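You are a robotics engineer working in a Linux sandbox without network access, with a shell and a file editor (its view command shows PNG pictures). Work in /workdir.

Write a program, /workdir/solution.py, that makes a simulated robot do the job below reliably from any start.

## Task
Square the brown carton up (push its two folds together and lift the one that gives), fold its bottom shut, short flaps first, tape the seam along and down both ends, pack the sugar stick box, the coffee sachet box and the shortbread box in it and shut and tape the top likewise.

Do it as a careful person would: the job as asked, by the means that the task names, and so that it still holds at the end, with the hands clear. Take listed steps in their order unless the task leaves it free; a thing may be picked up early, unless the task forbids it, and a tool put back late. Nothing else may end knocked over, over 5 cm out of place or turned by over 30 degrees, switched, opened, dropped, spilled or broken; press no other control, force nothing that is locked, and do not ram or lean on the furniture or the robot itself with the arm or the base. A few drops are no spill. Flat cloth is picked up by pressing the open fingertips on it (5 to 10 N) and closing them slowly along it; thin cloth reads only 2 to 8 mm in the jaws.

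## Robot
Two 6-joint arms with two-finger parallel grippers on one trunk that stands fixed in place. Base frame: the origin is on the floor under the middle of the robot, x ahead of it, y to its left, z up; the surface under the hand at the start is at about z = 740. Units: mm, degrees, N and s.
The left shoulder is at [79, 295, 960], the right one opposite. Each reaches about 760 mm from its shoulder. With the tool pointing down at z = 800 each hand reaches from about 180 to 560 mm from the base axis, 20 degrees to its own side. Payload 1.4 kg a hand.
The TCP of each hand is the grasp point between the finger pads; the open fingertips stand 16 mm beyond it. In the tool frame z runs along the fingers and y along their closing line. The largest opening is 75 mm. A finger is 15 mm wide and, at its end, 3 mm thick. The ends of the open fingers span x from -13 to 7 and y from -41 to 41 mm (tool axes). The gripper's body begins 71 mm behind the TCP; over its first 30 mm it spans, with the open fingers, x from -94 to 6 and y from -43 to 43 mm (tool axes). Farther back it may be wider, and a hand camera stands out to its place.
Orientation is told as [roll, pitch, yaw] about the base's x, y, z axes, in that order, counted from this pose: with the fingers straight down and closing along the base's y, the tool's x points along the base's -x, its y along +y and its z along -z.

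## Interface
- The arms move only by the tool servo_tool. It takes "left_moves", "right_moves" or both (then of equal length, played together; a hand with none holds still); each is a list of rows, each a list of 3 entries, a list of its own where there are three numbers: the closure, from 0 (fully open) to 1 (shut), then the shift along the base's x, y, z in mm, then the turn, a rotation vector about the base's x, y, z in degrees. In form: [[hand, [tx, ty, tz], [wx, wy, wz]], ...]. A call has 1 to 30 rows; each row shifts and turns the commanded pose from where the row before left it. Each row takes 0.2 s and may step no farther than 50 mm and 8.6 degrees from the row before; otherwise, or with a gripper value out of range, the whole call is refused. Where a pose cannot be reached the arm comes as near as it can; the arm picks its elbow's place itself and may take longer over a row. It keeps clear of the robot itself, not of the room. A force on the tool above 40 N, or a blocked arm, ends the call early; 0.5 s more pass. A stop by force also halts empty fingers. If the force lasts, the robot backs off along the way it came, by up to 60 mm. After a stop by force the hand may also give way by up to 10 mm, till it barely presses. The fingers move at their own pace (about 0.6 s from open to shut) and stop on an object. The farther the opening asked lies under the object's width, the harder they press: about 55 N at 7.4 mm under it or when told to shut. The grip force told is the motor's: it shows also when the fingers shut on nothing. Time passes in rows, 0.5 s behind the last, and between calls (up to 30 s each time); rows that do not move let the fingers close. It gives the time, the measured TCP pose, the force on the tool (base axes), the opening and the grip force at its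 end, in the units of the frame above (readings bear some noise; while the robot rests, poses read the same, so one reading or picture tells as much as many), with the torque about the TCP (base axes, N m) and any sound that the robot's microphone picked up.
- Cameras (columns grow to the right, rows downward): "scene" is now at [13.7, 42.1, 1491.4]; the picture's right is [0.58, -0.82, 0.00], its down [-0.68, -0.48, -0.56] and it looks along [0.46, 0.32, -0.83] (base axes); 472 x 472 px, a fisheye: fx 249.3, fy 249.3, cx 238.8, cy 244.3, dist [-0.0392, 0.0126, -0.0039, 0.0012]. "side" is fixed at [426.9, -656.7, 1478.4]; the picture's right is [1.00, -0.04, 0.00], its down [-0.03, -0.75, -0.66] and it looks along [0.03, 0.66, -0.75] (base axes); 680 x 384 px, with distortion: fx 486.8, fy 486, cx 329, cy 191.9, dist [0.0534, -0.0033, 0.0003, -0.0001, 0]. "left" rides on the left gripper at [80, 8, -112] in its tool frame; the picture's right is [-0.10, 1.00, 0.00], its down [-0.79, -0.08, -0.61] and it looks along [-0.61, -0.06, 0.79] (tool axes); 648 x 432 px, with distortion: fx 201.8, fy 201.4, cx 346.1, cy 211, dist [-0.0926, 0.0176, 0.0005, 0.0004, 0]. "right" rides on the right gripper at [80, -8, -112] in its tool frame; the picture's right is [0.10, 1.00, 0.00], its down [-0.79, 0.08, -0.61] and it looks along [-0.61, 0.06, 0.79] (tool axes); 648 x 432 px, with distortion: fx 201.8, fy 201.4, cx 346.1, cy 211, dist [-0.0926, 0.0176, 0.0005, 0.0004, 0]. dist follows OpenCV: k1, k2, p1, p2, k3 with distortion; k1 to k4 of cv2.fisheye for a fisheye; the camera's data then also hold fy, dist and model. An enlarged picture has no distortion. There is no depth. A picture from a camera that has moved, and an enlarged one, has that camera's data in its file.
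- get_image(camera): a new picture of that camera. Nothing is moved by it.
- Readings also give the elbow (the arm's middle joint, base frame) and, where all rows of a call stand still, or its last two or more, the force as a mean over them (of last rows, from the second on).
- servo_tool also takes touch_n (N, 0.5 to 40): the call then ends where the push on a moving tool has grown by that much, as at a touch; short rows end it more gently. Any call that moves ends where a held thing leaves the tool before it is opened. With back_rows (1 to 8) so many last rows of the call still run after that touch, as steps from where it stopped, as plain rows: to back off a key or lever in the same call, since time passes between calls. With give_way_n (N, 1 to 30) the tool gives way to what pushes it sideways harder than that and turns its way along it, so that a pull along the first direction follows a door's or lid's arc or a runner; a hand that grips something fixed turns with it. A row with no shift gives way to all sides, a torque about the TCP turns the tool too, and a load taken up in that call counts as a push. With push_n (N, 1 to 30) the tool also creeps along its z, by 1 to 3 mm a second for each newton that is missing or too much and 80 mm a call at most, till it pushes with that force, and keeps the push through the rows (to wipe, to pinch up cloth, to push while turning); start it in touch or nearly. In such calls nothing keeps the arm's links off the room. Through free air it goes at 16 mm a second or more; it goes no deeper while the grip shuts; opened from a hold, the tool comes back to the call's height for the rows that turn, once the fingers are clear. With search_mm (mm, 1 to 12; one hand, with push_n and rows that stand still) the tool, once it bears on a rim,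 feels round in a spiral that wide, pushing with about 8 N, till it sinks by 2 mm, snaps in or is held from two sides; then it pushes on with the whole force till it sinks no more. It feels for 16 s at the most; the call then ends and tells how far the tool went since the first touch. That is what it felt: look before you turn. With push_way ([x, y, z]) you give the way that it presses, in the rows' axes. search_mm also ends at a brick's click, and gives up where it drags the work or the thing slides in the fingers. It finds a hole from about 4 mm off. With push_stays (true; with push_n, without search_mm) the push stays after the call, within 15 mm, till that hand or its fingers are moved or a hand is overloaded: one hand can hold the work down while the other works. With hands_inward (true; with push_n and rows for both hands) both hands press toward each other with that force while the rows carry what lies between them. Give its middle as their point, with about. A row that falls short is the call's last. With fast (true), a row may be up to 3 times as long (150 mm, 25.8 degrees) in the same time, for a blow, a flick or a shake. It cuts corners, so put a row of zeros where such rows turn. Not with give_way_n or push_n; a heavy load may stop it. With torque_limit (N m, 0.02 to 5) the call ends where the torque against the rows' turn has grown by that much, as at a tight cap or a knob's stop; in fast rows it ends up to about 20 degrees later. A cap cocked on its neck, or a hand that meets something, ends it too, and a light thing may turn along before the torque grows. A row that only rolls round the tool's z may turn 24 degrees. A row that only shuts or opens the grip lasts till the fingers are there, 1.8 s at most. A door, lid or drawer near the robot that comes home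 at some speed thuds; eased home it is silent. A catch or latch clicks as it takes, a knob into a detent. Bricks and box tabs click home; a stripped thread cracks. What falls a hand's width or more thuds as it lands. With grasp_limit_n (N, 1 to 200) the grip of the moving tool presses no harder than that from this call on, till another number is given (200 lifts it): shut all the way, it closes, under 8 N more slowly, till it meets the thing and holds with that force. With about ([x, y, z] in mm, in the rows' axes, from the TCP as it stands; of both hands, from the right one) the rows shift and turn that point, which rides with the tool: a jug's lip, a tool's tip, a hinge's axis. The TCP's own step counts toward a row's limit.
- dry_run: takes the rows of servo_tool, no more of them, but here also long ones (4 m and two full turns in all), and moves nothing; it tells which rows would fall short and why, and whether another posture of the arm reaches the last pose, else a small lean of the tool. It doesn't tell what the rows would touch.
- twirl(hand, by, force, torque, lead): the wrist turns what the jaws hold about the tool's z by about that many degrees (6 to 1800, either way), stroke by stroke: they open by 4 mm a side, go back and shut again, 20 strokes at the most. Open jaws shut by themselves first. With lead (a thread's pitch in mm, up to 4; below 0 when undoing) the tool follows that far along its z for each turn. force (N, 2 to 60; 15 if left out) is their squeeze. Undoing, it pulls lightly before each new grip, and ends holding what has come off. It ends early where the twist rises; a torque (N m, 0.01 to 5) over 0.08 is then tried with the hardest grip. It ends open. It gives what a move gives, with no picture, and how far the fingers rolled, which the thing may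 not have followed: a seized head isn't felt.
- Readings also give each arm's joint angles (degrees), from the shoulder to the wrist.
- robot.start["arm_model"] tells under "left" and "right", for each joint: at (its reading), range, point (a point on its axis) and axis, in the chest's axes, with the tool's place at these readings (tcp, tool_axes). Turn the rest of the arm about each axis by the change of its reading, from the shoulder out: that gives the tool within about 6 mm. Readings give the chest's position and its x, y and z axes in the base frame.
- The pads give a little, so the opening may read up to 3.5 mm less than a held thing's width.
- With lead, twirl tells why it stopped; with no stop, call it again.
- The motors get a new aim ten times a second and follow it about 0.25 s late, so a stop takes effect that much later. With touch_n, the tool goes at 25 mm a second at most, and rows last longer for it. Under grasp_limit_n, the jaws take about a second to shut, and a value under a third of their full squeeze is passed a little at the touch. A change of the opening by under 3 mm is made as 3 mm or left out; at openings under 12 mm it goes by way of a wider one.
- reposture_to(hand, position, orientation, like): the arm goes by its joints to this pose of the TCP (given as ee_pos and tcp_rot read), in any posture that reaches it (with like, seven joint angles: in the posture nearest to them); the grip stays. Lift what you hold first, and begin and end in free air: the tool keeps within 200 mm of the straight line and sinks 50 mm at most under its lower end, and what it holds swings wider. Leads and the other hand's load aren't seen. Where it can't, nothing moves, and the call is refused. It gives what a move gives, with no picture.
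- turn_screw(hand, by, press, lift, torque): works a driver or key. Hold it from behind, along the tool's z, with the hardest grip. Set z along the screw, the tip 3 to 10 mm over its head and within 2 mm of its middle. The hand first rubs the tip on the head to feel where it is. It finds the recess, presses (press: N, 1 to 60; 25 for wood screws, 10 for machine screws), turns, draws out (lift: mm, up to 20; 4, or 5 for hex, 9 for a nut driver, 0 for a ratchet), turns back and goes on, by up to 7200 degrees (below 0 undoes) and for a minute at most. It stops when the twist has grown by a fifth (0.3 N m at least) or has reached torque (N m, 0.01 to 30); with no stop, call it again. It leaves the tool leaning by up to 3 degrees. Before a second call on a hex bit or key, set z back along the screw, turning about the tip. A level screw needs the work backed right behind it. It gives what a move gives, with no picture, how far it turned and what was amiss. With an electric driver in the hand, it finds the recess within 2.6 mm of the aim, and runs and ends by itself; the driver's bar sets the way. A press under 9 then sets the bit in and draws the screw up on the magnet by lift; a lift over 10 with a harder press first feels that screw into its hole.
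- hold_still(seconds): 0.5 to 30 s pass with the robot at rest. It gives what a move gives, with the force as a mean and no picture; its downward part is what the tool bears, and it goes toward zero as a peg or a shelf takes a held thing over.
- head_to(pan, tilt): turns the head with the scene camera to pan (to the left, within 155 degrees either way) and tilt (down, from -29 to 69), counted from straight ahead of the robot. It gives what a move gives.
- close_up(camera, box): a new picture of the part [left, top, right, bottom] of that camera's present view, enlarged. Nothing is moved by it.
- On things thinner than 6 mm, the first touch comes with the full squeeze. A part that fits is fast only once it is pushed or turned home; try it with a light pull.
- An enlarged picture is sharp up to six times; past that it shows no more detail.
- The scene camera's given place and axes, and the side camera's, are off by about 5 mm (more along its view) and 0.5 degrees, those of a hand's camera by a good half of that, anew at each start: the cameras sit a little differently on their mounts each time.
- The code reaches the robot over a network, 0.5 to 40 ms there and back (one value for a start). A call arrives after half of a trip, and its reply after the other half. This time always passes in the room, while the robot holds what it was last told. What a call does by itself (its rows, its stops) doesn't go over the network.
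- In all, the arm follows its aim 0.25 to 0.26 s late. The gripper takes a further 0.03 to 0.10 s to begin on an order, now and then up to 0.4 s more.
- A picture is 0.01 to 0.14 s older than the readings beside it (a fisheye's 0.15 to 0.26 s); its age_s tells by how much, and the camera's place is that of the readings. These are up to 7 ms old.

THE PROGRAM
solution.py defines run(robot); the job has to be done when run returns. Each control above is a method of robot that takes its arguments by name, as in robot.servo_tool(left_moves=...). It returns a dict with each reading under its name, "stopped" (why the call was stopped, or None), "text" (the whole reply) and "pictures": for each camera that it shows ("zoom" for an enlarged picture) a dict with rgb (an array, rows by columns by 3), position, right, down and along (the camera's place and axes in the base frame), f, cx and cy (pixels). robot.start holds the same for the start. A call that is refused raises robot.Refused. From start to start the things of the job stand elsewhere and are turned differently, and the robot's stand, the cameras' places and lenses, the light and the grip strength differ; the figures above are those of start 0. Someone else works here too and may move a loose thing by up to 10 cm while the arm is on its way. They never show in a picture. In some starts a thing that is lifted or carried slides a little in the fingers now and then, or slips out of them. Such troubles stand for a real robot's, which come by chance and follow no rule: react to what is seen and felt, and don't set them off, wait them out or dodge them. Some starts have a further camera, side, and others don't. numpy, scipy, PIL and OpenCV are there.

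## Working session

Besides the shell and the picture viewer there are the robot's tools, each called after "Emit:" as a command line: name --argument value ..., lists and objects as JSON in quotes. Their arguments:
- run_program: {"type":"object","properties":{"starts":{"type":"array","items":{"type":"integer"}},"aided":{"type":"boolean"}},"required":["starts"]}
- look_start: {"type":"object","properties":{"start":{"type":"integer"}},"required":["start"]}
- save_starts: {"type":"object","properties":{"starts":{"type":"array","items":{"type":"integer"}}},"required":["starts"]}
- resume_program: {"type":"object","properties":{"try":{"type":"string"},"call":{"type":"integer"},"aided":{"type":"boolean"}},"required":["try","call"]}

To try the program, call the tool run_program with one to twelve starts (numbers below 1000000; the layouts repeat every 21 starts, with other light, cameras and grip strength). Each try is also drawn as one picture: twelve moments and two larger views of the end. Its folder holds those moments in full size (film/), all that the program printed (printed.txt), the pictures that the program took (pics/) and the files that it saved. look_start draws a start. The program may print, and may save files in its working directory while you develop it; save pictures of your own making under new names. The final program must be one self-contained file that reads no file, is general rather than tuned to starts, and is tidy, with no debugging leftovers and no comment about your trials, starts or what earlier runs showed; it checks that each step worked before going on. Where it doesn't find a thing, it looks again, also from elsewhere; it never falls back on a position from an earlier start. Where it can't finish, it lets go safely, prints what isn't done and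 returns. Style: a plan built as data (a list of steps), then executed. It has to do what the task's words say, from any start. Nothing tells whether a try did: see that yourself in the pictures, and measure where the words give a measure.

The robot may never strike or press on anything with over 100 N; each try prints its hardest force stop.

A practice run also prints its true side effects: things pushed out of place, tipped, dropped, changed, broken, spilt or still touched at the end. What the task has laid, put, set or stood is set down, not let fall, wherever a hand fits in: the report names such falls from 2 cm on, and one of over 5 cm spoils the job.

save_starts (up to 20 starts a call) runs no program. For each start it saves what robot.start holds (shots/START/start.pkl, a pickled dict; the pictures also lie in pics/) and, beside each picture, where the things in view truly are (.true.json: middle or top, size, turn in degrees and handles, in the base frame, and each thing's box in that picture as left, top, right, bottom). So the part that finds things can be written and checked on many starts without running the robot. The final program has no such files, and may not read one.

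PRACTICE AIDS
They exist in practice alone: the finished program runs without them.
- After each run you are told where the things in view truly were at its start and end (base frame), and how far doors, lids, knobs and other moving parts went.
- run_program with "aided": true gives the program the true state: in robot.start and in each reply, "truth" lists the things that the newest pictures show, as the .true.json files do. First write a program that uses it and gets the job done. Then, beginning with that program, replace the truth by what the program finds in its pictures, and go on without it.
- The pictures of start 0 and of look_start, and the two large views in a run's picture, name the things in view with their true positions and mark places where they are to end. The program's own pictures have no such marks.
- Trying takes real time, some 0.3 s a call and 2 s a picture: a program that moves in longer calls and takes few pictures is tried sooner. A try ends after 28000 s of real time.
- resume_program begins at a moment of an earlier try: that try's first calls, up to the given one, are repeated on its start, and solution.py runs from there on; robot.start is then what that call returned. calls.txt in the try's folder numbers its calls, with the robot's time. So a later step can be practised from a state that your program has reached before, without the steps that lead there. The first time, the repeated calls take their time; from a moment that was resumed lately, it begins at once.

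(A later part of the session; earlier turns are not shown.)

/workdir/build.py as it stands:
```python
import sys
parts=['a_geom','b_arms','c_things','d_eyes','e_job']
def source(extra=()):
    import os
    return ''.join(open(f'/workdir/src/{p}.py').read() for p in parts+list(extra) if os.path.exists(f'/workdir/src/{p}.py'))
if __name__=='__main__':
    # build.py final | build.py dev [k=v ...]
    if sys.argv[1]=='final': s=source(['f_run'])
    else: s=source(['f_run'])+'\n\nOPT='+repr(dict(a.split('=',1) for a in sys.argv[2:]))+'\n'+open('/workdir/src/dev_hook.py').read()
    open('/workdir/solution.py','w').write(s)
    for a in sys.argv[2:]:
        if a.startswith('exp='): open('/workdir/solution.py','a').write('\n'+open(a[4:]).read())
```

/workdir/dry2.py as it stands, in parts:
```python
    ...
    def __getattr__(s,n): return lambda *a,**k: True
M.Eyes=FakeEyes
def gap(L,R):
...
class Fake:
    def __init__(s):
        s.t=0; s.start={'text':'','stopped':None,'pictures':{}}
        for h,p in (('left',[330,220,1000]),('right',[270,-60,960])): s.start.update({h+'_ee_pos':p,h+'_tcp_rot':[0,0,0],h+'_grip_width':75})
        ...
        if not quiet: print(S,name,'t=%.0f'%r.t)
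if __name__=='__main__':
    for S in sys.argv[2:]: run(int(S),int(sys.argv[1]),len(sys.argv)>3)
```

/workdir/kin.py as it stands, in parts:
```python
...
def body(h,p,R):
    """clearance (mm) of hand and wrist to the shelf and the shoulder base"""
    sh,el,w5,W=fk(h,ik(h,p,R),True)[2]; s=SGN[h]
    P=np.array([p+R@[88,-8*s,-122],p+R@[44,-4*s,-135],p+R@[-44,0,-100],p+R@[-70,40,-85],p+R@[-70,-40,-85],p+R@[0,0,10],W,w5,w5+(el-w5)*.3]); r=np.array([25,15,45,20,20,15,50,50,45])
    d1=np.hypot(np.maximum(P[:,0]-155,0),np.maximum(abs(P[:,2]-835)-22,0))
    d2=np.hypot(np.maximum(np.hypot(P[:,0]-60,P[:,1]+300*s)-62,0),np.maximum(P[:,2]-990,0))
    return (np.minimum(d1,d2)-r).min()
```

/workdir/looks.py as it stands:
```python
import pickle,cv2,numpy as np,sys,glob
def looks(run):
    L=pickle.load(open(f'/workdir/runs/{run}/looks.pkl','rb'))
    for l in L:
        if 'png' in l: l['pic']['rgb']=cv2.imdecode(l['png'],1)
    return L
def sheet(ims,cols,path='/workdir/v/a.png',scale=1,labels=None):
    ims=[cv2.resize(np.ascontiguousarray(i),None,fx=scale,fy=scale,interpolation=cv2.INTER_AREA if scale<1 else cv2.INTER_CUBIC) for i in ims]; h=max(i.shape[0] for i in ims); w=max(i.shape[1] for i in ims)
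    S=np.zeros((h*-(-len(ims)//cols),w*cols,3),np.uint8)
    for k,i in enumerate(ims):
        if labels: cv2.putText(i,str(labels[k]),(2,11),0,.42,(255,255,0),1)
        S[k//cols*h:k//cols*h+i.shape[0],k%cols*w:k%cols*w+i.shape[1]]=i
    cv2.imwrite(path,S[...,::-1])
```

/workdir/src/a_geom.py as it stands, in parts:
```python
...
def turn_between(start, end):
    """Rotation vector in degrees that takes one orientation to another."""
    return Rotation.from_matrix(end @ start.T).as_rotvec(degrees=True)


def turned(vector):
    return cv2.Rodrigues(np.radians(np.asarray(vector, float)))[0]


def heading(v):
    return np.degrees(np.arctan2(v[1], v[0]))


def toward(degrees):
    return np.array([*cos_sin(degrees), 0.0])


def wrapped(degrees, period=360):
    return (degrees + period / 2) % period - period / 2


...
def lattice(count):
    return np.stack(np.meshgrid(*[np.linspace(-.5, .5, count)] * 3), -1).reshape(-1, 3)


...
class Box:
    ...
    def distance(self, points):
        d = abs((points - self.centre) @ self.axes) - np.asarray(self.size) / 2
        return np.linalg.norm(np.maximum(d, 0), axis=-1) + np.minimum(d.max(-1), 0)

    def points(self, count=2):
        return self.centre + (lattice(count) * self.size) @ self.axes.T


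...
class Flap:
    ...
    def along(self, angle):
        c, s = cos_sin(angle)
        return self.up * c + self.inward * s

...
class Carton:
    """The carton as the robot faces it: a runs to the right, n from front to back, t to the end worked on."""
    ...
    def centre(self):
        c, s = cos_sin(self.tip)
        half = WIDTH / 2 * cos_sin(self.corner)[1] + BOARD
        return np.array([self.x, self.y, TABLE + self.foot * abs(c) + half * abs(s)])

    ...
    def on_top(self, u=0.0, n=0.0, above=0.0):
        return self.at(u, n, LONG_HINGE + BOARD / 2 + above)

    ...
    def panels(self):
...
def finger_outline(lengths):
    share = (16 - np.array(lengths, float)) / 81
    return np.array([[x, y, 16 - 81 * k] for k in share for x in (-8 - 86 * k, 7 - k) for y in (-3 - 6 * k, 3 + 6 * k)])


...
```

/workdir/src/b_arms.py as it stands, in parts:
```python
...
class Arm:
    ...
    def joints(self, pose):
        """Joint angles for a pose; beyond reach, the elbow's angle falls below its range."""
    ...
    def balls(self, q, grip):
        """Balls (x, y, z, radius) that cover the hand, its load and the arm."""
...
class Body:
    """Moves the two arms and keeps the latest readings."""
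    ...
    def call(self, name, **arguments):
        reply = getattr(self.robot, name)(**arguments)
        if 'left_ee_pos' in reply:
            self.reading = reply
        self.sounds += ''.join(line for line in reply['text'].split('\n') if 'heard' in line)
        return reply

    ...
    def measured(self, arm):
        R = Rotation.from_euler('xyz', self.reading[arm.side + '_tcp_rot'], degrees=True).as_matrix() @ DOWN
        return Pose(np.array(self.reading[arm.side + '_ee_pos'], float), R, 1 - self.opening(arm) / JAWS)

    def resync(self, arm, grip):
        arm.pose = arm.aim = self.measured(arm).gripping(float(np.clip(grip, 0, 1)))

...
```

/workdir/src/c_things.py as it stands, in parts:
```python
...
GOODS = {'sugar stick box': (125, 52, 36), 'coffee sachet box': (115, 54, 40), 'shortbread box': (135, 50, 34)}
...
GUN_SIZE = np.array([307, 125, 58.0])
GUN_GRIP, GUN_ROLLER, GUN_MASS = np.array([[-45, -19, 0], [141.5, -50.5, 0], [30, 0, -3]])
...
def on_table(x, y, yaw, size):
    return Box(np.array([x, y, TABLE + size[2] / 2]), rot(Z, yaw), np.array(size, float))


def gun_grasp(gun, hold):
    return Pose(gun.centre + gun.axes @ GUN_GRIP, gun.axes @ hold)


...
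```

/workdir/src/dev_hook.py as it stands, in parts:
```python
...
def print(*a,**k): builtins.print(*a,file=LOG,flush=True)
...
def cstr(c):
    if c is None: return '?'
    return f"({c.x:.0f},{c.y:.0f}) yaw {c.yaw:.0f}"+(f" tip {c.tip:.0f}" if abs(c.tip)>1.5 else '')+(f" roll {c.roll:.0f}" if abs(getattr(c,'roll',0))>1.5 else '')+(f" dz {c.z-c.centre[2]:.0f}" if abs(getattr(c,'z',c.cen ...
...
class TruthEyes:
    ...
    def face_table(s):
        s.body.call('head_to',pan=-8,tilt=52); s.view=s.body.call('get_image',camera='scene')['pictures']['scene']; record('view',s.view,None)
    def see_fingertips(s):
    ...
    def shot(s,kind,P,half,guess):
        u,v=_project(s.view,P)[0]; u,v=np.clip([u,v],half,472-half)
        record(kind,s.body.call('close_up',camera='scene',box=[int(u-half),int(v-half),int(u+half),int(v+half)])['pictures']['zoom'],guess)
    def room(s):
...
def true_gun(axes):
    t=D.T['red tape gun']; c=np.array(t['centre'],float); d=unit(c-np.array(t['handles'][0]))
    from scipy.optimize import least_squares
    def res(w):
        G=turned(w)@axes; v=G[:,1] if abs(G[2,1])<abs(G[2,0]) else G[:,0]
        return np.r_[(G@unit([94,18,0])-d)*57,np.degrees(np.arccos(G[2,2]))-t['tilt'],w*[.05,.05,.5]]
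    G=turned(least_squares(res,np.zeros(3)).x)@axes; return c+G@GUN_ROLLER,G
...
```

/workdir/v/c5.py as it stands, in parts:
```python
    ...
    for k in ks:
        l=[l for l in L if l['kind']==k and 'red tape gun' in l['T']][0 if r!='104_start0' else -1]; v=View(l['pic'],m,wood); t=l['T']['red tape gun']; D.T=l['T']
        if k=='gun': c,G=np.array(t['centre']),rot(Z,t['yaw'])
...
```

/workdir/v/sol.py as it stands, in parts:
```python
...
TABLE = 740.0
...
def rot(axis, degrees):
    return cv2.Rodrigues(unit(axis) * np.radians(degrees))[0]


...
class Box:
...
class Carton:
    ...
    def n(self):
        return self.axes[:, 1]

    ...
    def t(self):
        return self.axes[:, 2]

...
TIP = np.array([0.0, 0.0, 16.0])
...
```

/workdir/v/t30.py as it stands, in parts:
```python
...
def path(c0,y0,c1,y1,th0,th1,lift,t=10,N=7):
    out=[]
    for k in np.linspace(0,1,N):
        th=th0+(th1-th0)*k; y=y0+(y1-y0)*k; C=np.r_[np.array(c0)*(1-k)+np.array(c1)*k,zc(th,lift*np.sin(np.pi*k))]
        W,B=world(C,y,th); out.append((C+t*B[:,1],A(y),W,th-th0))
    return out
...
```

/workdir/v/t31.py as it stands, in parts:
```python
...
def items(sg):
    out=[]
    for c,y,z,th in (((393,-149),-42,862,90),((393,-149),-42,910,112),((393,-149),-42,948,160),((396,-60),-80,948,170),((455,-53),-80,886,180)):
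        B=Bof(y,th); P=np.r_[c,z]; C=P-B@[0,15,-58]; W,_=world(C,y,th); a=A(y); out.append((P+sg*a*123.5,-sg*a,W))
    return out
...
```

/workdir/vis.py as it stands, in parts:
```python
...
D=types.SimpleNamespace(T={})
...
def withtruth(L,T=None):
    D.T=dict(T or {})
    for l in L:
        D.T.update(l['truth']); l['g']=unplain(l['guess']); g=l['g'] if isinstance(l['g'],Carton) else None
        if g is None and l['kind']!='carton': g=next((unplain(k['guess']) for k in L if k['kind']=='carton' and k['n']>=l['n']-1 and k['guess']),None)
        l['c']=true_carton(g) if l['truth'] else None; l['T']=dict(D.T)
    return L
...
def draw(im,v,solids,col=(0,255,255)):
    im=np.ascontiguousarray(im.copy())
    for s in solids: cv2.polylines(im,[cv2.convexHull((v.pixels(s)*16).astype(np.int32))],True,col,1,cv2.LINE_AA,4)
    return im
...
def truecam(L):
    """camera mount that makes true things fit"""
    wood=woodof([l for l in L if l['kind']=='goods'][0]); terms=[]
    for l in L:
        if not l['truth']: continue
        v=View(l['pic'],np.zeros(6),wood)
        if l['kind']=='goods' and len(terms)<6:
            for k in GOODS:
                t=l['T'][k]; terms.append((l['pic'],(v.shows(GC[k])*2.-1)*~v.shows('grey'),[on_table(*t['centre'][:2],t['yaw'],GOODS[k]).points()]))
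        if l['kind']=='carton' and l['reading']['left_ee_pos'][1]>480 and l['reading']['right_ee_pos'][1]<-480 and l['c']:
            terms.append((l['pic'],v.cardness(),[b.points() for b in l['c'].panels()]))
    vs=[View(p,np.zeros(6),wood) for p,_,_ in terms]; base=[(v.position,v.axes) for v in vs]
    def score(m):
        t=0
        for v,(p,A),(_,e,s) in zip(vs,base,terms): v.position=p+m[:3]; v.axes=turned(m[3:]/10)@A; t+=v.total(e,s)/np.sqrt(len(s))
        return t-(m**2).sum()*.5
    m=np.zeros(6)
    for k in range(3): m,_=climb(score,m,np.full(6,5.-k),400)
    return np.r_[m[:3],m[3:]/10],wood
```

View /workdir/v/a.png

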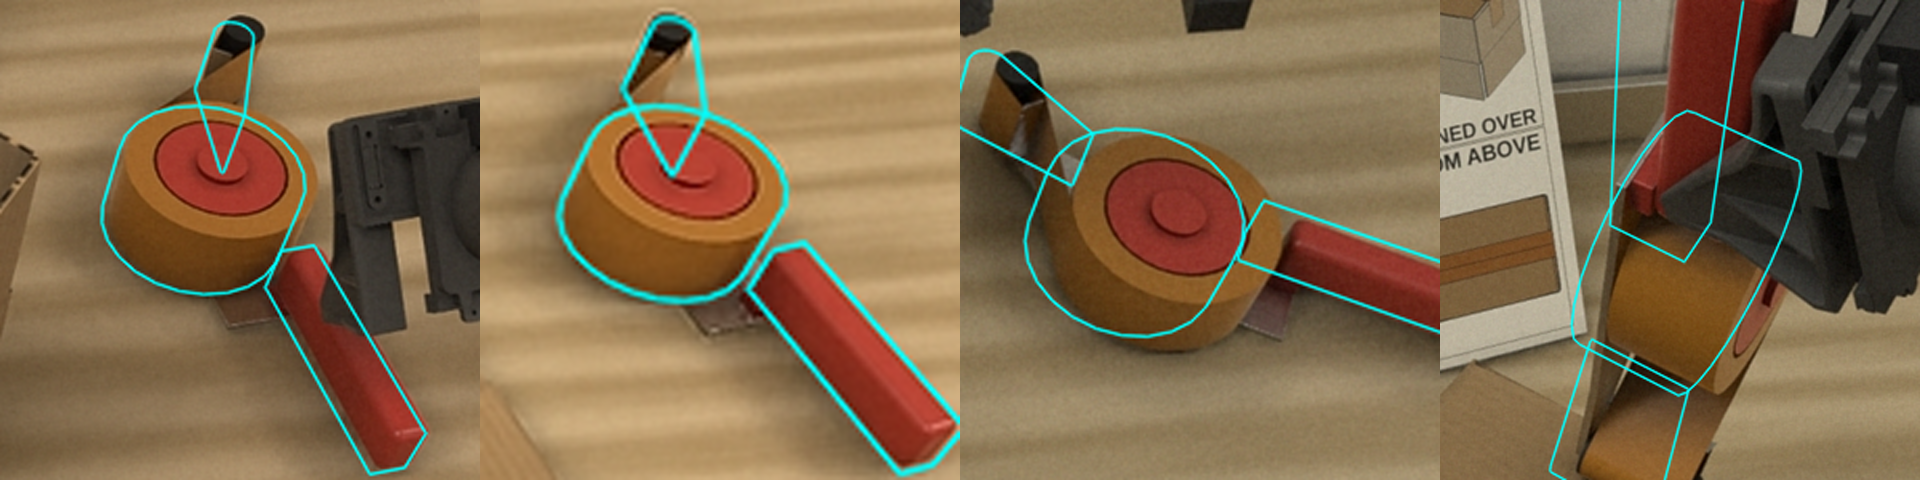

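```bash
cd /workdir; python3 - <<'E'
s=open('src/c_things.py').read()
s=s.replace('''def gun_grasp(gun, hold):''','''def gun_outline(centre, axes):
    """The roll, the tape from it round the roller, and the handle."""
    def drum(u, v, radius):
        return np.array([[u + radius * c, v + radius * s, w] for c, s in map(cos_sin, range(0, 360, 18)) for w in (-24, 24)])

    handle = Box(np.array([-88, -19, 0]), np.eye(3), np.array([130, 20, 28]))
    return [centre + part @ axes.T for part in (drum(37, 9.5, 53), np.r_[drum(*GUN_ROLLER[:2], 12), drum(48, -42, 1)], handle.points())]


def gun_grasp(gun, hold):''')
open('src/c_things.py','w').write(s)
E
cat > src/d_eyes.py <<'E'


# ---------------------------------------------------------------- seeing

# log(red / green) and log(green / blue) of each material, less those of the table's wood
COLOURS = {'wood': (0, 0), 'card': (.08, .09), 'grey': (-.12, -.23), 'blue': (-.5, -.62), 'green': (-.55, .13),
           'red': (.65, -.13), 'orange': (.27, .52)}
GOODS_COLOURS = dict(zip(GOODS, ('blue', 'red', 'green')))
WHOLE_TABLE = on_table(530, -70, 0, (620, 1250, 10))
LEAFLET = np.array([70, 297, 200.0])


def climb(score, start, steps, rounds=200):
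    """The parameters near a start at which a score is highest, and that score."""
    simplex = np.asarray(start, float) + np.r_[np.zeros((1, len(steps))), np.diag(steps)]
    best = minimize(lambda p: -score(p), start, method='Nelder-Mead',
                    options=dict(initial_simplex=simplex, xatol=.25, fatol=np.inf, maxfev=rounds))
    return best.x, -best.fun


@dataclass
class Room:
    front: float
    left: float
    fixtures: list


class View:
    """An enlarged picture of the head camera, and the material that each of its pixels shows."""

    def __init__(self, picture, mount, wood=None, balls=()):
        self.given = picture['position'], np.c_[picture['right'], picture['down'], picture['along']]
        self.middle, self.focal = np.array([picture['cx'], picture['cy']]), picture['f']
        red, green, blue = cv2.split(np.log(cv2.GaussianBlur(picture['rgb'].astype(np.float32), (0, 0), 1.1) + 3))
        self.light, self.tone = green, np.dstack([red - green, green - blue])
        self.wood, self.balls = wood, balls
        self.remount(mount)

    def remount(self, mount):
        """Allow for the camera's shift and turn on its mount."""
        position, axes = self.given
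        self.position, self.axes = position + axes @ mount[:3], axes @ turned(mount[3:])

    def pixels(self, points):
        local = (points - self.position) @ self.axes
        return self.middle + self.focal * local[..., :2] / local[..., 2:]

    def at_height(self, pixels, z):
        rays = np.insert((pixels - self.middle) / self.focal, 2, 1, -1) @ self.axes.T
        return self.position + rays * (z - self.position[2]) / rays[..., 2:]

    def sample(self, image, points):
        return cv2.remap(image.astype(np.float32), self.pixels(points).astype(np.float32), None, cv2.INTER_LINEAR)

    def cover(self, solids):
        """The pixels that convex solids, each given by its corners, take up."""
        mask = np.zeros(self.light.shape, np.uint8)
        for solid in solids:
            cv2.fillConvexPoly(mask, cv2.convexHull((self.pixels(solid) * 16).astype(np.int32)), 1, shift=4)
        return mask

    @cached_property
    def material(self):
        return np.argmin([((self.tone - self.wood[:2] - colour) ** 2).sum(2) for colour in COLOURS.values()], 0)

    def shows(self, *materials):
        return np.isin(self.material, [list(COLOURS).index(name) for name in materials])

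    @cached_property
    def hidden(self):
        """The pixels that show the robot's arms."""
        near = np.zeros(self.light.shape, np.uint8)
        for ball in self.balls:
            depth = (ball[:3] - self.position) @ self.axes[:, 2]
            if depth > 100:
                cv2.circle(near, self.pixels(ball[:3]).astype(int), int(1.25 * (ball[3] + 12) * self.focal / depth), 1, -1)
        return cv2.dilate(near & self.shows('grey'), np.ones((5, 5))) > 0

    def cardness(self):
        """From -1 on wood to 1 on card, which is a little redder for its yellowness."""
        redness = np.clip((self.tone - self.wood[:2]) @ [1, -.45] / .019 - 1, -1, 1)
        return np.select([self.hidden, self.shows('wood', 'card'), self.shows('grey')], [0, redness, -1], 0)

    def colouring(self, *materials):
        """1 on these materials, -1 on others, and 0 on print and on the arms."""
        return np.select([self.shows(*materials), self.shows('grey') | self.hidden], [1.0, 0], -1)

    def total(self, evidence, solids):
        mask = self.cover(solids)
        return cv2.mean(evidence, mask)[0] * cv2.countNonZero(mask)

    def patches(self, mask, z, most=3):
        """The middles and headings, at a height, of the largest patches of a mask that lie over the table."""
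        mask = cv2.morphologyEx(mask.astype(np.uint8), cv2.MORPH_CLOSE, np.ones((3, 3)))
        outlines = cv2.findContours(cv2.morphologyEx(mask, cv2.MORPH_OPEN, np.ones((5, 5))), cv2.RETR_EXTERNAL, cv2.CHAIN_APPROX_NONE)[0]
        found = []
        for outline in sorted(outlines, key=cv2.contourArea, reverse=True):
            middle, sides, angle = cv2.minAreaRect(self.at_height(outline[:, 0], z)[:, :2].astype(np.float32))
            if WHOLE_TABLE.distance(np.array([*middle, TABLE])) < 60:
                found.append([*middle, angle + 90 * (sides[0] < sides[1])])
        return found[:most]

    def fit(self, evidence, outline, starts, steps):
        """The parameters at which an outline covers the most evidence, that evidence, and its share of the outline."""
        def score(parameters):
            return self.total(evidence, outline(parameters))

        if not starts:
            return None, 0, 0
        best, _ = max((climb(score, start, 2 * np.array(steps), 20 * len(steps)) for start in starts), key=lambda found: found[1])
        best, total = climb(score, best, steps)
        return best, total, total / max(1, self.cover(outline(best)).sum())


class Eyes:
    """Finds things by laying their outlines over the head camera's pictures."""

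    def __init__(self, body):
        self.body, self.mount, self.sightings = body, np.zeros(6), []
        self.wide = self.wood = None

    def face(self, pan=-8):
        self.body.call('head_to', pan=pan, tilt=52)
        self.wide = self.body.call('get_image', camera='scene')['pictures']['scene']

    def look(self, points):
        """An enlarged picture that takes in some points."""
        wide = self.wide
        local = (points - wide['position']) @ np.c_[wide['right'], wide['down'], wide['along']]
        flat = local[:, :2] / local[:, 2:]
        corners = (flat.min(0) + flat.max(0)) / 2 + np.array([[-1], [1]]) * max(np.ptp(flat, axis=0).max() / 2, .17)
        off = np.linalg.norm(corners, axis=1, keepdims=True)
        box = np.clip([wide['cx'], wide['cy']] + wide['f'] * corners * np.arctan(off) / off, 0, len(wide['rgb']) - 1)
        picture = self.body.call('close_up', camera='scene', box=box.astype(int).ravel().tolist())['pictures']['zoom']
        return View(picture, self.mount, self.wood, self.body.balls())

    def learn_wood(self):
        """Take the table's colour, which all other colours are told against."""
        patch = on_table(500, 200, 0, (260, 460, 1)).points()
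        view = self.look(patch)
        inside = view.cover([patch]) > 0
        self.wood = np.r_[np.median(view.tone[inside], 0), np.median(view.light[inside])]

    def see_fingertips(self, arm):
        """Note where the shut fingertips appear, and fit the camera's mount to all such sightings."""
        hand = self.body.measured(arm)
        tip, fingers = hand.p + hand.R @ TIP, hand.p + finger_outline([16, -30]) @ hand.R.T
        view = self.look(tip[None])
        nearby = view.cover([tip + 24 * view.axes @ toward(angle) for angle in [0]] and [np.array([tip + 26 * view.axes @ toward(angle) for angle in range(0, 360, 15)])])
        dark = view.shows('grey') & (view.light < self.wood[2] - .45)
        across, _, share = view.fit((2.0 * dark - 1) * nearby, lambda shift: [fingers + view.axes[:, :2] @ shift], [(0, 0)], (4, 4))
        self.sightings.append((view, tip, view.pixels(tip + view.axes[:, :2] @ across)))

        def misfit(mount):
            errors = [mount / [5, 5, 8, .5, .5, .5]]
            for view, tip, pixel in self.sightings:
                view.remount(mount)
                errors.append((view.pixels(tip) - pixel) / view.focal * np.linalg.norm(tip - view.position) / 2)
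            return np.concatenate(errors)

        self.mount = least_squares(misfit, self.mount, loss='soft_l1').x

    def room(self):
        """The table's front and left edges, and the leaflet that stands on it."""
        view = self.look(on_table(560, 50, 0, (760, 1200, 10)).points())

        def extent(start, way, along):
            grid = start + np.arange(0, 300, 4)[:, None, None] * way + along[None]
            wooden = view.shows('wood', 'card') & (view.light > self.wood[2] - .3)
            return start + 4 * way * np.argmax(np.r_[view.sample(wooden, grid).mean(1) < .3, True])

        front = extent(np.array([420, 0, TABLE]), -X, np.outer(np.arange(-400, 400, 10), Y))[0]
        left = extent(np.array([front, 330, TABLE]), Y, np.outer(np.arange(40, 300, 5), X))[1]
        paper = view.shows('grey') & (view.light > self.wood[2] - .1) & ~view.hidden
        xs, ys = np.arange(560, 900, 10), np.arange(-550, 400, 10)
        white = view.sample(paper, np.stack(np.broadcast_arrays(xs[:, None], ys[None], TABLE), -1)) > .5
        hits = np.argwhere(cv2.morphologyEx(white.astype(np.uint8), cv2.MORPH_OPEN, np.ones((1, 3))))
        if not len(hits):
            return Room(front, left, [])
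        hits = hits[hits[:, 0] < hits[0, 0] + 12]
        near, low, high = xs[hits[0, 0]], ys[hits[:, 1].min()], ys[hits[:, 1].max()]
        return Room(front, left, [on_table(near + 70, (low + high) / 2, 0, (150, high - low + 20, 210))])

    def carton(self, guess):
        """The carton, which was last known to be as guessed (None: flat, anywhere), or None."""
        view = self.look((on_table(guess.x, guess.y, 0, (480, 480, 180)) if guess else on_table(440, -190, 0, (520, 820, 10))).points())
        evidence, found = view.cardness(), []
        kinds = [guess or Carton(0, 0, -90, 90, 2)]
        if guess and guess.corner > 30 and not any(abs(angle) > 30 for angle in guess.flaps.values()):
            kinds.append(replace(guess, tip=90 - guess.tip))
        for kind in kinds:
            def posed(p):
                return replace(kind, x=p[0], y=p[1], yaw=p[2], corner=kind.corner if len(p) == 3 else p[3])

            patches = view.patches(evidence > 0, kind.centre[2], 1)
            if kind.corner < 30:
                starts = [[x, y, wrapped(yaw + 90, 180) - 90] for x, y, yaw in patches]
            else:
                starts = [[x, y, kind.yaw + turn] for x, y, _ in patches for turn in (0, -35, 35)]
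            starts += [[guess.x, guess.y, guess.yaw]] if guess else []
            steps = [6, 6, 3]
            if not kind.floored and kind.corner > 30:
                starts, steps = [start + [kind.corner] for start in starts], steps + [4]
            best, total, share = view.fit(evidence, lambda p: [panel.points() for panel in posed(p).panels()], starts, steps)
            if share > .3:
                found.append((total, posed(best)))
        return max(found, key=lambda option: option[0])[1] if found else None

    def goods(self, names, guess):
        """Those of the named boxes that are seen on the table."""
        known = [guess[name].centre for name in names if name in guess]
        view = self.look(np.concatenate([point + 300 * lattice(2) * [1, 1, 0] for point in known]) if len(known) == len(names)
                         else on_table(520, 120, 0, (600, 900, 10)).points())
        goods = {}
        for name in names:
            evidence, size = view.colouring(GOODS_COLOURS[name]), GOODS[name]
            starts = view.patches(evidence > 0, TABLE + size[2] / 2)
            if name in guess:
                starts.append([*guess[name].centre[:2], heading(guess[name].axes[:, 0])])
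            best, _, share = view.fit(evidence, lambda p: [on_table(*p, size).points()], starts, (3, 3, 4))
            if share > .25:
                goods[name] = on_table(*best, size)
        return goods

    def gun(self, guess):
        """The gun, lying on the table, or None."""
        view = self.look(on_table(*guess.centre[:2], 0, (420, 420, 50)).points() if guess else on_table(530, -480, 0, (560, 560, 50)).points())
        starts = [[*(np.array([x, y, 0]) - rot(Z, yaw) @ [37, 9.5, 0])[:2], yaw]
                  for x, y, _ in view.patches(view.shows('orange'), TABLE + 29, 2) for yaw in range(-180, 180, 30)]
        evidence = view.colouring('orange', 'red')

        def outline(p):
            gun = on_table(*p, GUN_SIZE)
            return gun_outline(gun.centre, gun.axes)

        starts = sorted(starts, key=lambda start: view.total(evidence, outline(start)))[-3:]
        best, _, share = view.fit(evidence, outline, starts, (4, 4, 4))
        return on_table(*best, GUN_SIZE) if share > .4 else None

    def roller(self, hand, point, axes, height):
        """The place of the held gun's roller, known to be at a height, and the gun's axes."""
        view = self.look(np.array([point - 50 * Z, hand.p + 60 * Z]))
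        evidence = view.colouring('orange', 'red')

        def posed(p):
            return np.array([p[0], p[1], height]), turned(p[2:]) @ axes

        def outline(p):
            place, turned_axes = posed(p)
            return gun_outline(place - turned_axes @ GUN_ROLLER, turned_axes)

        def score(p):
            place, turned_axes = posed(p)
            stray = (place + turned_axes @ (GUN_GRIP - GUN_ROLLER) - hand.p) @ turned_axes / [10, 4, 8]
            return view.total(evidence, outline(p)) - 40 * (stray @ stray + p[2:] @ p[2:] / 25)

        best = np.r_[point[:2], 0, 0, 0]
        for step in (8, 4, 2):
            best, total = climb(score, best, step * np.array([1, 1, .4, .4, .4]), 300)
        return posed(best) if total > .25 * view.cover(outline(best)).sum() else None
E
python3 - <<'E'
s=open('/workdir/src/d_eyes.py').read()
s=s.replace("view.cover([tip + 24 * view.axes @ toward(angle) for angle in [0]] and [np.array([tip + 26 * view.axes @ toward(angle) for angle in range(0, 360, 15)])])","view.cover([np.array([tip + 26 * view.axes @ toward(angle) for angle in range(0, 360, 15)])])")
open('/workdir/src/d_eyes.py','w').write(s)
s=open('/workdir/src/b_arms.py').read()
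s=s.replace('''    def resync(self, arm, grip):''','''    def balls(self):
        hands = {arm: self.measured(arm) for arm in self.arms}
        return np.concatenate([arm.balls(arm.joints(hand), hand.grip) for arm, hand in hands.items()])

    def resync(self, arm, grip):''')
open('/workdir/src/b_arms.py','w').write(s)
E
cat > v/e1.py <<'E'
"""replay recorded looks through the real Eyes"""
import sys; sys.path.insert(0,'/workdir')
from vis import *
RealEyes=eval(compile('Eyes','x','eval'))
class Rec(RealEyes):
    def look(s,points):
        l=s.l; s.v=View(l['pic'],s.mount,s.wood,s.body.balls()); return s.v
    def set(s,l):
        s.l=l; s.body.reading=l['reading']
        for a,x in zip(s.body.arms,l['load']): a.load=x
def replay(runs,show=None,quiet=False):
    L=withtruth(sum([looks(r) for r in runs],[])); b=Body(Fake()); e=Rec(b); ims=[]; lab=[]
    e.set([l for l in L if l['kind'] in('wood','goods')][0]); e.learn_wood()
    for l in L:
        k=l['kind']; e.set(l); t0=time.time(); out=''; S=None; g=l['g']
        if k.startswith('tip'):
            e.see_fingertips(getattr(b,k[4:])); v,tip,px=e.sightings[-1]; v.remount(np.zeros(6)); out=f'raw {((px-v.pixels(tip))/v.focal*np.linalg.norm(tip-v.position))} mount {e.mount[:3]} {e.mount[3:].round(2).tolist()}'
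        elif k=='room': r=e.room(); out=f'{r.front} {r.left} {[(f.centre,f.size) for f in r.fixtures]}'; S=[f.points() for f in r.fixtures]
        elif k=='carton':
            c=e.carton(g); t=l['c']
            if c: S=[p.points() for p in c.panels()]
            out=('none' if c is None else f'tip {c.tip:.0f} al {c.corner:.0f} '+(f'err {np.array([c.x-t.x,c.y-t.y,c.yaw-t.yaw,c.corner-t.corner])}' if t else cstr(c)))+' true '+cstr(t)
        elif k=='goods':
            G=e.goods([n for n in GOODS if not g or n in g],g or {}); S=[x.points() for x in G.values()]
            out=' '.join(f"{n[:3]} {np.r_[x.centre[:2]-l['T'][n]['centre'][:2],wrapped(heading(x.axes[:,0])-l['T'][n]['yaw'],180)]}" for n,x in G.items())
        elif k=='gun':
            x=e.gun(g); t=l['truth'].get('red tape gun')
            if x: S=gun_outline(x.centre,x.axes)
            out='none' if x is None else f"{x.centre} "+(f"err {np.r_[x.centre[:2]-t['centre'][:2],wrapped(heading(x.axes[:,0])-t['yaw'])]}" if t else '')
        elif k=='roller':
            D.T=l['T']; P,G=true_gun(g[1]); r=e.roller(b.measured(b.right),g[0],g[1],l['c'].on_top(0,0,12)[2]); out=f'read-true {g[0]-P} '+('none' if r is None else f'err {r[0]-P} {turn_between(G,r[1])}')
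            if r: S=gun_outline(r[0]-r[1]@GUN_ROLLER,r[1])
        else: continue
        if not quiet: print(l['n'],k,out.replace('  ',' '),f'{time.time()-t0:.1f}s')
        if show and S is not None and (k in show or l['n'] in show): ims.append(draw(l['pic']['rgb'],e.v,S)); lab.append(l['n'])
    if ims: sheet(ims,min(len(ims),5),scale=.8 if len(ims)>4 else 1,labels=lab)
if __name__=='__main__':
    for r in sys.argv[1].split(','): print('==',r); replay(r.split('+'),[int(x) if x.isdigit() else x for x in sys.argv[2:]])
E
sed -i 's/^M.Eyes=FakeEyes/RealEyes=M.Eyes; M.Eyes=FakeEyes/' dry2.py; sed -i "/^RealEyes=eval/d" v/e1.py; python3 v/e1.py 104_start6+108_start6 room roller 197 200 207 208 209 212 226 260 222
```

```text
== 104_start6+108_start6
7 tip left raw [ 18. -36.] mount [-3.6 9.9 -7.3] [-1.88, -0.63, -0.17] 0.1s
8 tip right raw [ 9.6 -32.6] mount [-3.6 9.9 -7.3] [-1.88, -0.63, -0.17] 0.1s
11 tip left raw [ 17.5 -35.3] mount [-3.6 9.9 -7.3] [-1.88, -0.63, -0.17] 0.0s
12 tip right raw [ 33.9 -36.7] mount [-5.3 11.2 -2.4] [-1.96, -0.66, 0.07] 0.0s
15 room 192.0 630.0 [(array([730., 160., 845.]), array([150., 220., 210.]))] 0.0s
16 carton tip 90 al 2 err [-45.4 21.  0.3  0. ] true (446,-86) yaw -123 tip 90 al 2  0.1s
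17 goods sug [-45.  21.9 -0.5] cof [-43.8 23.  2.7] sho [-44.5 21.8  2.7] 0.1s
18 gun [ 472.7 -426.  769. ] err [-50.3 31.  0.7] 0.1s
19 goods sug [-44.6 21.7 -1.2] cof [-41.8 20.  1. ] sho [-46.9 21.8  2.7] 0.1s
20 carton tip 90 al 2 err [-45.7 20.8  0.  0. ] true (446,-86) yaw -123 tip 90 al 2  0.1s
21 carton tip 90 al 2 err [-44.9 20.5  0.1  0. ] true (446,-86) yaw -123 tip 90 al 2  0.1s
24 carton tip 90 al 2 err [-43.7 19.  0.2  0. ] true (446,-86) yaw -123 tip 90 al 2  0.1s
28 carton tip 90 al 2 err [-42.7 20.2 -0.8  0. ] true (452,-183) yaw -88 tip 90 al 2  0.1s
29 carton tip 90 al 2 err [-43.7 20.8 -0.3  0. ] true (452,-183) yaw -88 tip 90 al 2  0.1s
31 carton tip 90 al 2 err [-43.3 21.4 -0.8  0. ] true (452,-183) yaw -88 tip 90 al 2  0.1s
35 carton tip 90 al 2 err [-42.8 19.7 -1.4  0. ] true (454,-192) yaw -79 tip 90 al 2  0.1s
36 carton tip 90 al 2 err [-42.3 19.9 -1.4  0. ] true (454,-192) yaw -79 tip 90 al 2  0.1s
39 carton tip 90 al 2 err [-44.4 21.8 -0.7  0. ] true (454,-192) yaw -79 tip 90 al 2  0.1s
57 carton tip 90 al 111 err [-61.6 119.9  1.7 109.5] true (454,-192) yaw -79 tip 18 dz -125 al 2  0.4s
58 carton tip 90 al 112 err [-61.2 119.3  1.7 109.8] true (454,-192) yaw -79 tip 18 dz -125 al 2  0.4s
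59 carton tip 90 al 111 err [-61.2 119.8  1.7 109.5] true (454,-192) yaw -79 tip 18 dz -125 al 2  0.4s
62 carton tip 90 al 112 err [-36.2 11.1  1.  18.7] true (432,-86) yaw -78 tip 90 al 94  0.4s
69 carton tip 0 al 84 err [-4.6 42.6 38.4 -9.3] true (407,-103) yaw -78 tip 90 dz 67 al 94  0.4s
70 gun [ 478.3 -448.4 769. ] err [-50.7 31.6  0.5] 0.1s
72 gun [ 478.4 -448.3 769. ] err [-50.6 31.7  1.1] 0.1s
78 carton tip 0 al 84 err [-5.5 42.7 38.5 -9.3] true (407,-103) yaw -78 tip 90 dz 67 al 94  0.4s
81 carton tip 0 al 84 err [-45.1 20.8  1.2 -2.5] true (447,-81) yaw -41 al 87  0.4s
154 gun [ 407.1 -392.4 769. ] err [-48.9 31.6  0.3] 0.1s
156 gun [ 406.2 -394.9 769. ] err [-49.8 29.1 -0.2] 0.1s
165 carton tip 0 al 85 err [-50.4 17.1  4.5 -3. ] true (440,-80) yaw -42 l94 r90 f90 b90 0.2s
166 roller read-true [-13.7 -12.1  0.9] none 0.2s
197 carton tip 0 al 85 err [-48.7 21.1  2.  -2.7] true (438,-80) yaw -42 l94 r90 f89 b90 0.2s
200 carton tip 0 al 86 err [-45.3 20.7  1.2 -2.1] true (436,-80) yaw -42 l94 r90 f89 b90 0.2s
207 carton tip 90 al 90 err [-65.9 -4.4  0.2 -2.2] true (473,-40) yaw -42 tip -178 dz 99 f2 0.3s
208 carton tip 90 al 92 err [-67.3 -4.1  0.1  0. ] true (473,-40) yaw -42 tip -178 dz 99 f2 0.3s
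209 carton tip 90 al 92 err [-65.5 -3.9  0.5  0. ] true (473,-40) yaw -42 tip -178 dz 99 f2 0.3s
212 carton tip 90 al 92 err [-47.6 21.4  0.6  0. ] true (454,-66) yaw -43 tip 90  0.3s
219 carton tip 0 al 92 err [-47.2 19.8  0.7  0. ] true (442,-74) yaw -41  0.3s
220 goods sug [-44.8 22.  -0.6] cof [-41.9 23.9  0.5] sho [-46.6 21.2  2.4] 0.1s
222 goods sug [-44.1 22.5  1.2] sho [-46.8 21.5  2.4] 0.1s
226 carton tip 0 al 92 err [-48.5 19.6  0.5  0. ] true (442,-74) yaw -41  0.3s
237 goods cof [-42.5 18.8 -2.2] sho [-46.7 21.5  2.3] 0.1s
239 goods cof [-42.  23.3 -2.1] sho [-46.5 21.2  2.4] 0.1s
243 carton tip 0 al 92 err [-47.  21.1  0.7  0. ] true (444,-72) yaw -41  0.3s
254 goods sho [-47.  21.3  2.3] 0.1s
256 goods sho [-46.7 22.5  3.3] 0.1s
260 carton tip 0 al 92 err [-46.9 20.8  0.6  0. ] true (444,-72) yaw -41  0.3s
```

```bash
cd /workdir; cat > v/c6.py <<'E'
import sys; sys.path.insert(0,'/workdir'); sys.path.insert(0,'/workdir/v')
from e1 import *
ims=[]
for r in ['104_start6','104_start0']:
    L=looks(r); b=Body(Fake()); e=Rec(b); e.set([l for l in L if l['kind']=='goods'][0]); e.learn_wood(); print(e.wood.round(2).tolist())
    for l in [l for l in L if l['kind'].startswith('tip')][:2]:
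        e.set(l); v=e.look(0); h=b.measured(getattr(b,l['kind'][4:])); px=v.pixels(h.p+h.R@[-10,0,-10]).astype(int); print((v.tone[px[1],px[0]]-e.wood[:2]).round(2).tolist(),v.light[px[1],px[0]])
        ims+=[l['pic']['rgb'],np.array([(200,170,120),(150,90,40),(60,60,60),(0,0,255),(0,200,0),(255,0,0),(255,150,0)],np.uint8)[v.material]]
sheet(ims,8,scale=.5)
E
python3 v/c6.py
```

```text
[0.14000000059604645, 0.3100000023841858, 4.929999828338623]
[0.0, 0.009999999776482582] 4.9979663
[-0.009999999776482582, -0.009999999776482582] 5.008404
[0.18000000715255737, 0.3199999928474426, 4.960000038146973]
[-0.1599999964237213, 0.03999999910593033] 4.6012483
[0.0, 0.009999999776482582] 4.946251
```

View /workdir/v/a.png

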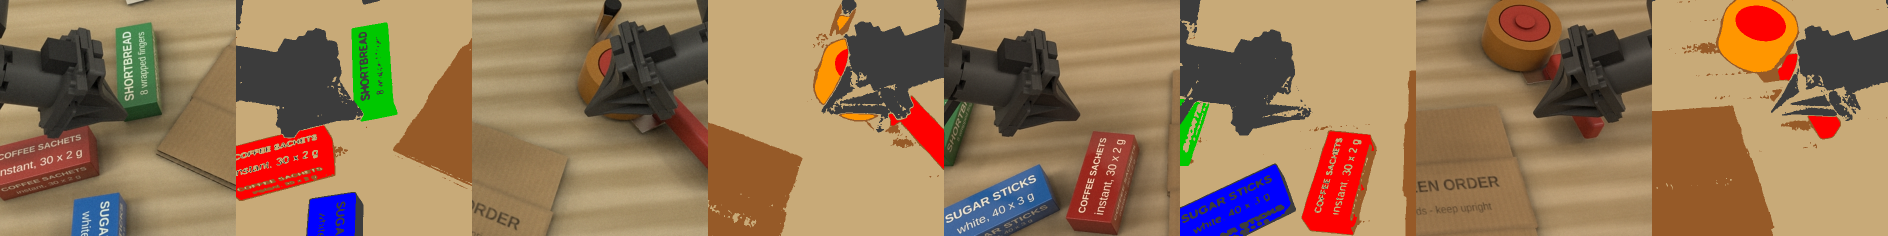

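```bash
cd /workdir; sed -n 80,130p dry2.py
```

```text
    LOG.append((where,worst,hit)); _move(s,paths,**k)
Body.move=move; Body.holding={}
Body.measured=lambda s,a:a.pose.relaxed() if a.pose else Pose(np.array(s.reading[a.side+'_ee_pos'],float),DOWN,0)
def opening(s,a):
    f=sys._getframe(1).f_code.co_name
    return {'shut_on_flap':2.8,'take_gun':21.8,'take_box':50}.get(f,75)
Body.opening=opening
JOB=[None]
_drag=Job.drag_nearer
def drag(job,name):
    P=[]; go=job.go
    def spy(arm,*p,**k): P.append(p[0].p+p[0].R@TIP); go(arm,*p,**k)
    job.go=spy; _drag(job,name); job.go=go; b=job.goods[name]; d=(P[-1]-P[0])*[1,1,0]; e=(P[0]-b.centre)*[1,1,0]; r=np.linalg.norm(e)
    w=np.exp(-np.linalg.norm(d)/60); e2=unit(unit(e)*w+unit(d)*(1-w)); c=P[-1]-e2*r
    job.goods[name]=on_table(c[0],c[1],heading(e2),b.size); print('    drag',name,b.centre[:2],'->',c[:2])
Job.drag_nearer=drag
_carry=Job.carry_aside
def carry(job,name,place): print('    carry',name,job.goods[name].centre[:2],'->',place.centre[:2],round(heading(place.axes[:,0]))); _carry(job,name,place)
Job.carry_aside=carry
def show():
    for w,x,hit in LOG:
        out=[f'{k}{v}' for k,v in x.items() if (v[0]>95 if k=='err' else v[0]<{'m':4,'gap':35,'body':5,'gun':20,'handle':25}[k])]
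        if out or hit: print('   ',w,*out,hit or '')
    LOG.clear()
def newjob(S):
    FakeEyes.S=S; r=Fake(); job=Job(r); JOB[0]=job; return job,r
def run(S,upto=99,quiet=False):
    job,r=newjob(S)
    for name,step,*a in M.PLAN[:upto]:
        try: step(job,*a)
        except Trouble as e: show(); print(S,name,'TROUBLE',e); return
        show()
        if not quiet: print(S,name,'t=%.0f'%r.t)
if __name__=='__main__':
    for S in sys.argv[2:]: run(int(S),int(sys.argv[1]),len(sys.argv)>3)
```

```bash
cd /workdir; python3 - <<'E'
s=open('dry2.py').read()
s=s.replace("Body.move=move; Body.holding={}","REAL=(Body.measured,Body.opening); Body.move=move; Body.holding={}")
open('dry2.py','w').write(s)
s=open('v/e1.py').read()
s=s.replace("class Rec(","Body.measured,Body.opening=REAL\nclass Rec(")
open('v/e1.py','w').write(s)
s=open('src/d_eyes.py').read()
s=s.replace('''    @cached_property
    def hidden(self):''','''    def dark(self):
        return self.shows('grey', 'wood') & (self.light < self.wood[2] - .55)

    @cached_property
    def hidden(self):''')
s=s.replace("near & self.shows('grey'), np","near & (self.shows('grey') | self.dark()), np")
s=s.replace('''        dark = view.shows('grey') & (view.light < self.wood[2] - .45)
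        across, _, share = view.fit((2.0 * dark - 1) * nearby,''','''        across, _, _ = view.fit((2.0 * view.dark() - 1) * nearby,''')
open('src/d_eyes.py','w').write(s)
E
python3 v/e1.py 104_start6+108_start6 room roller 197 200 207 208 209 212 226 260 222 | grep -v "^\(19\|20\|21\|29\|31\|36\|5[789]\|69\|78\|20[789]\|23\|25\) "
```

```text
== 104_start6+108_start6
7 tip left raw [-10.3  6. ] mount [ 2.4 -1.5 2.4] [0.24, 0.42, 0.02] 0.1s
8 tip right raw [ 6.6 -5.1] mount [ 0.8 0.7 24.2] [-0.08, 0.13, 0.73] 0.1s
11 tip left raw [-11.  6.2] mount [ 3.4 -0.9 25.9] [-0.16, -0.0, 0.79] 0.1s
12 tip right raw [ 9.8 -2.2] mount [ 1. -1.2 27.6] [-0.18, 0.1, 0.69] 0.1s
15 room 240.0 602.0 [(array([780., 10., 845.]), array([150., 460., 210.]))] 0.1s
16 carton tip 90 al 2 err [ 2.6 -0.6 -1.2 0. ] true (446,-86) yaw -123 tip 90 al 2  0.1s
17 goods sug [ 4.6 -2.8 0.2] cof [ 8.4 -4.3 0.7] sho [ 5.2 -4.3 1.8] 0.1s
18 gun [ 515.3 -450.2 769. ] err [-7.7 6.8 -1.3] 0.1s
24 carton tip 90 al 2 err [ 2.6 -1.8 -0.9 0. ] true (446,-86) yaw -123 tip 90 al 2  0.2s
28 carton tip 90 al 2 err [ 1.2 0.5 -1.3 0. ] true (452,-183) yaw -88 tip 90 al 2  0.2s
35 carton tip 90 al 2 err [ 1.7 -1.9 -1.9 0. ] true (454,-192) yaw -79 tip 90 al 2  0.1s
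39 carton tip 90 al 2 err [ 0.2 -1.8 -1.5 0. ] true (454,-192) yaw -79 tip 90 al 2  0.1s
62 carton tip 90 al 113 err [ 5. -10.1 -0.8 19. ] true (432,-86) yaw -78 tip 90 al 94  0.6s
70 gun [ 520. -473.5 769. ] err [-9.  6.5 -2. ] 0.2s
72 gun [ 520.8 -473.  769. ] err [-8.2 7. -1. ] 0.2s
81 carton tip 0 al 84 err [-1.8 -1.  0.3 -3.1] true (447,-81) yaw -41 al 87  0.6s
154 gun [ 448.4 -416.6 769. ] err [-7.6 7.4 -1.9] 0.1s
156 gun [ 448.6 -416.8 769. ] err [-7.4 7.2 -1.5] 0.2s
165 carton tip 0 al 87 err [ 1.2 -0.4 -0.5 -0.6] true (440,-80) yaw -42 l94 r90 f90 b90 0.3s
166 roller read-true [-13.7 -12.1  0.9] err [-6.1 -1.5 -0.3] [0.2 2.8 5.4] 0.2s
197 carton tip 0 al 86 err [-5. -2.  1.9 -2.1] true (438,-80) yaw -42 l94 r90 f89 b90 0.3s
200 carton tip 0 al 84 err [-3.6 -1.2 1.1 -3.3] true (436,-80) yaw -42 l94 r90 f89 b90 0.3s
212 carton tip 90 al 92 err [-4.8 -1.1 1.4 0. ] true (454,-66) yaw -43 tip 90  0.4s
219 carton tip 0 al 92 err [-2.8 -3.1 -0.3 0. ] true (442,-74) yaw -41  0.4s
220 goods sug [ 4.9 -2. -1. ] cof [ 7.8 -4.4 0.5] sho [ 4.2 -3.8 1.7] 0.1s
222 goods sug [ 6.7 -2.4 -1.3] sho [ 4.2 -4.1 1.8] 0.1s
226 carton tip 0 al 92 err [-3.7 -3.4 0.5 0. ] true (442,-74) yaw -41  0.4s
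237 goods cof [ 9.1 -6.5 -0.2] sho [ 4.8 -4.1 2.1] 0.1s
239 goods cof [ 9. -0.8 -1.8] sho [ 4.7 -3.8 1.7] 0.1s
243 carton tip 0 al 92 err [-3.1 -2.  0.7 0. ] true (444,-72) yaw -41  0.4s
254 goods sho [ 4.6 -3.9 2. ] 0.1s
256 goods sho [ 5.8 -7. -1.8] 0.1s
260 carton tip 0 al 92 err [-3.6 -2.2 0.5 0. ] true (444,-72) yaw -41  0.4s
```

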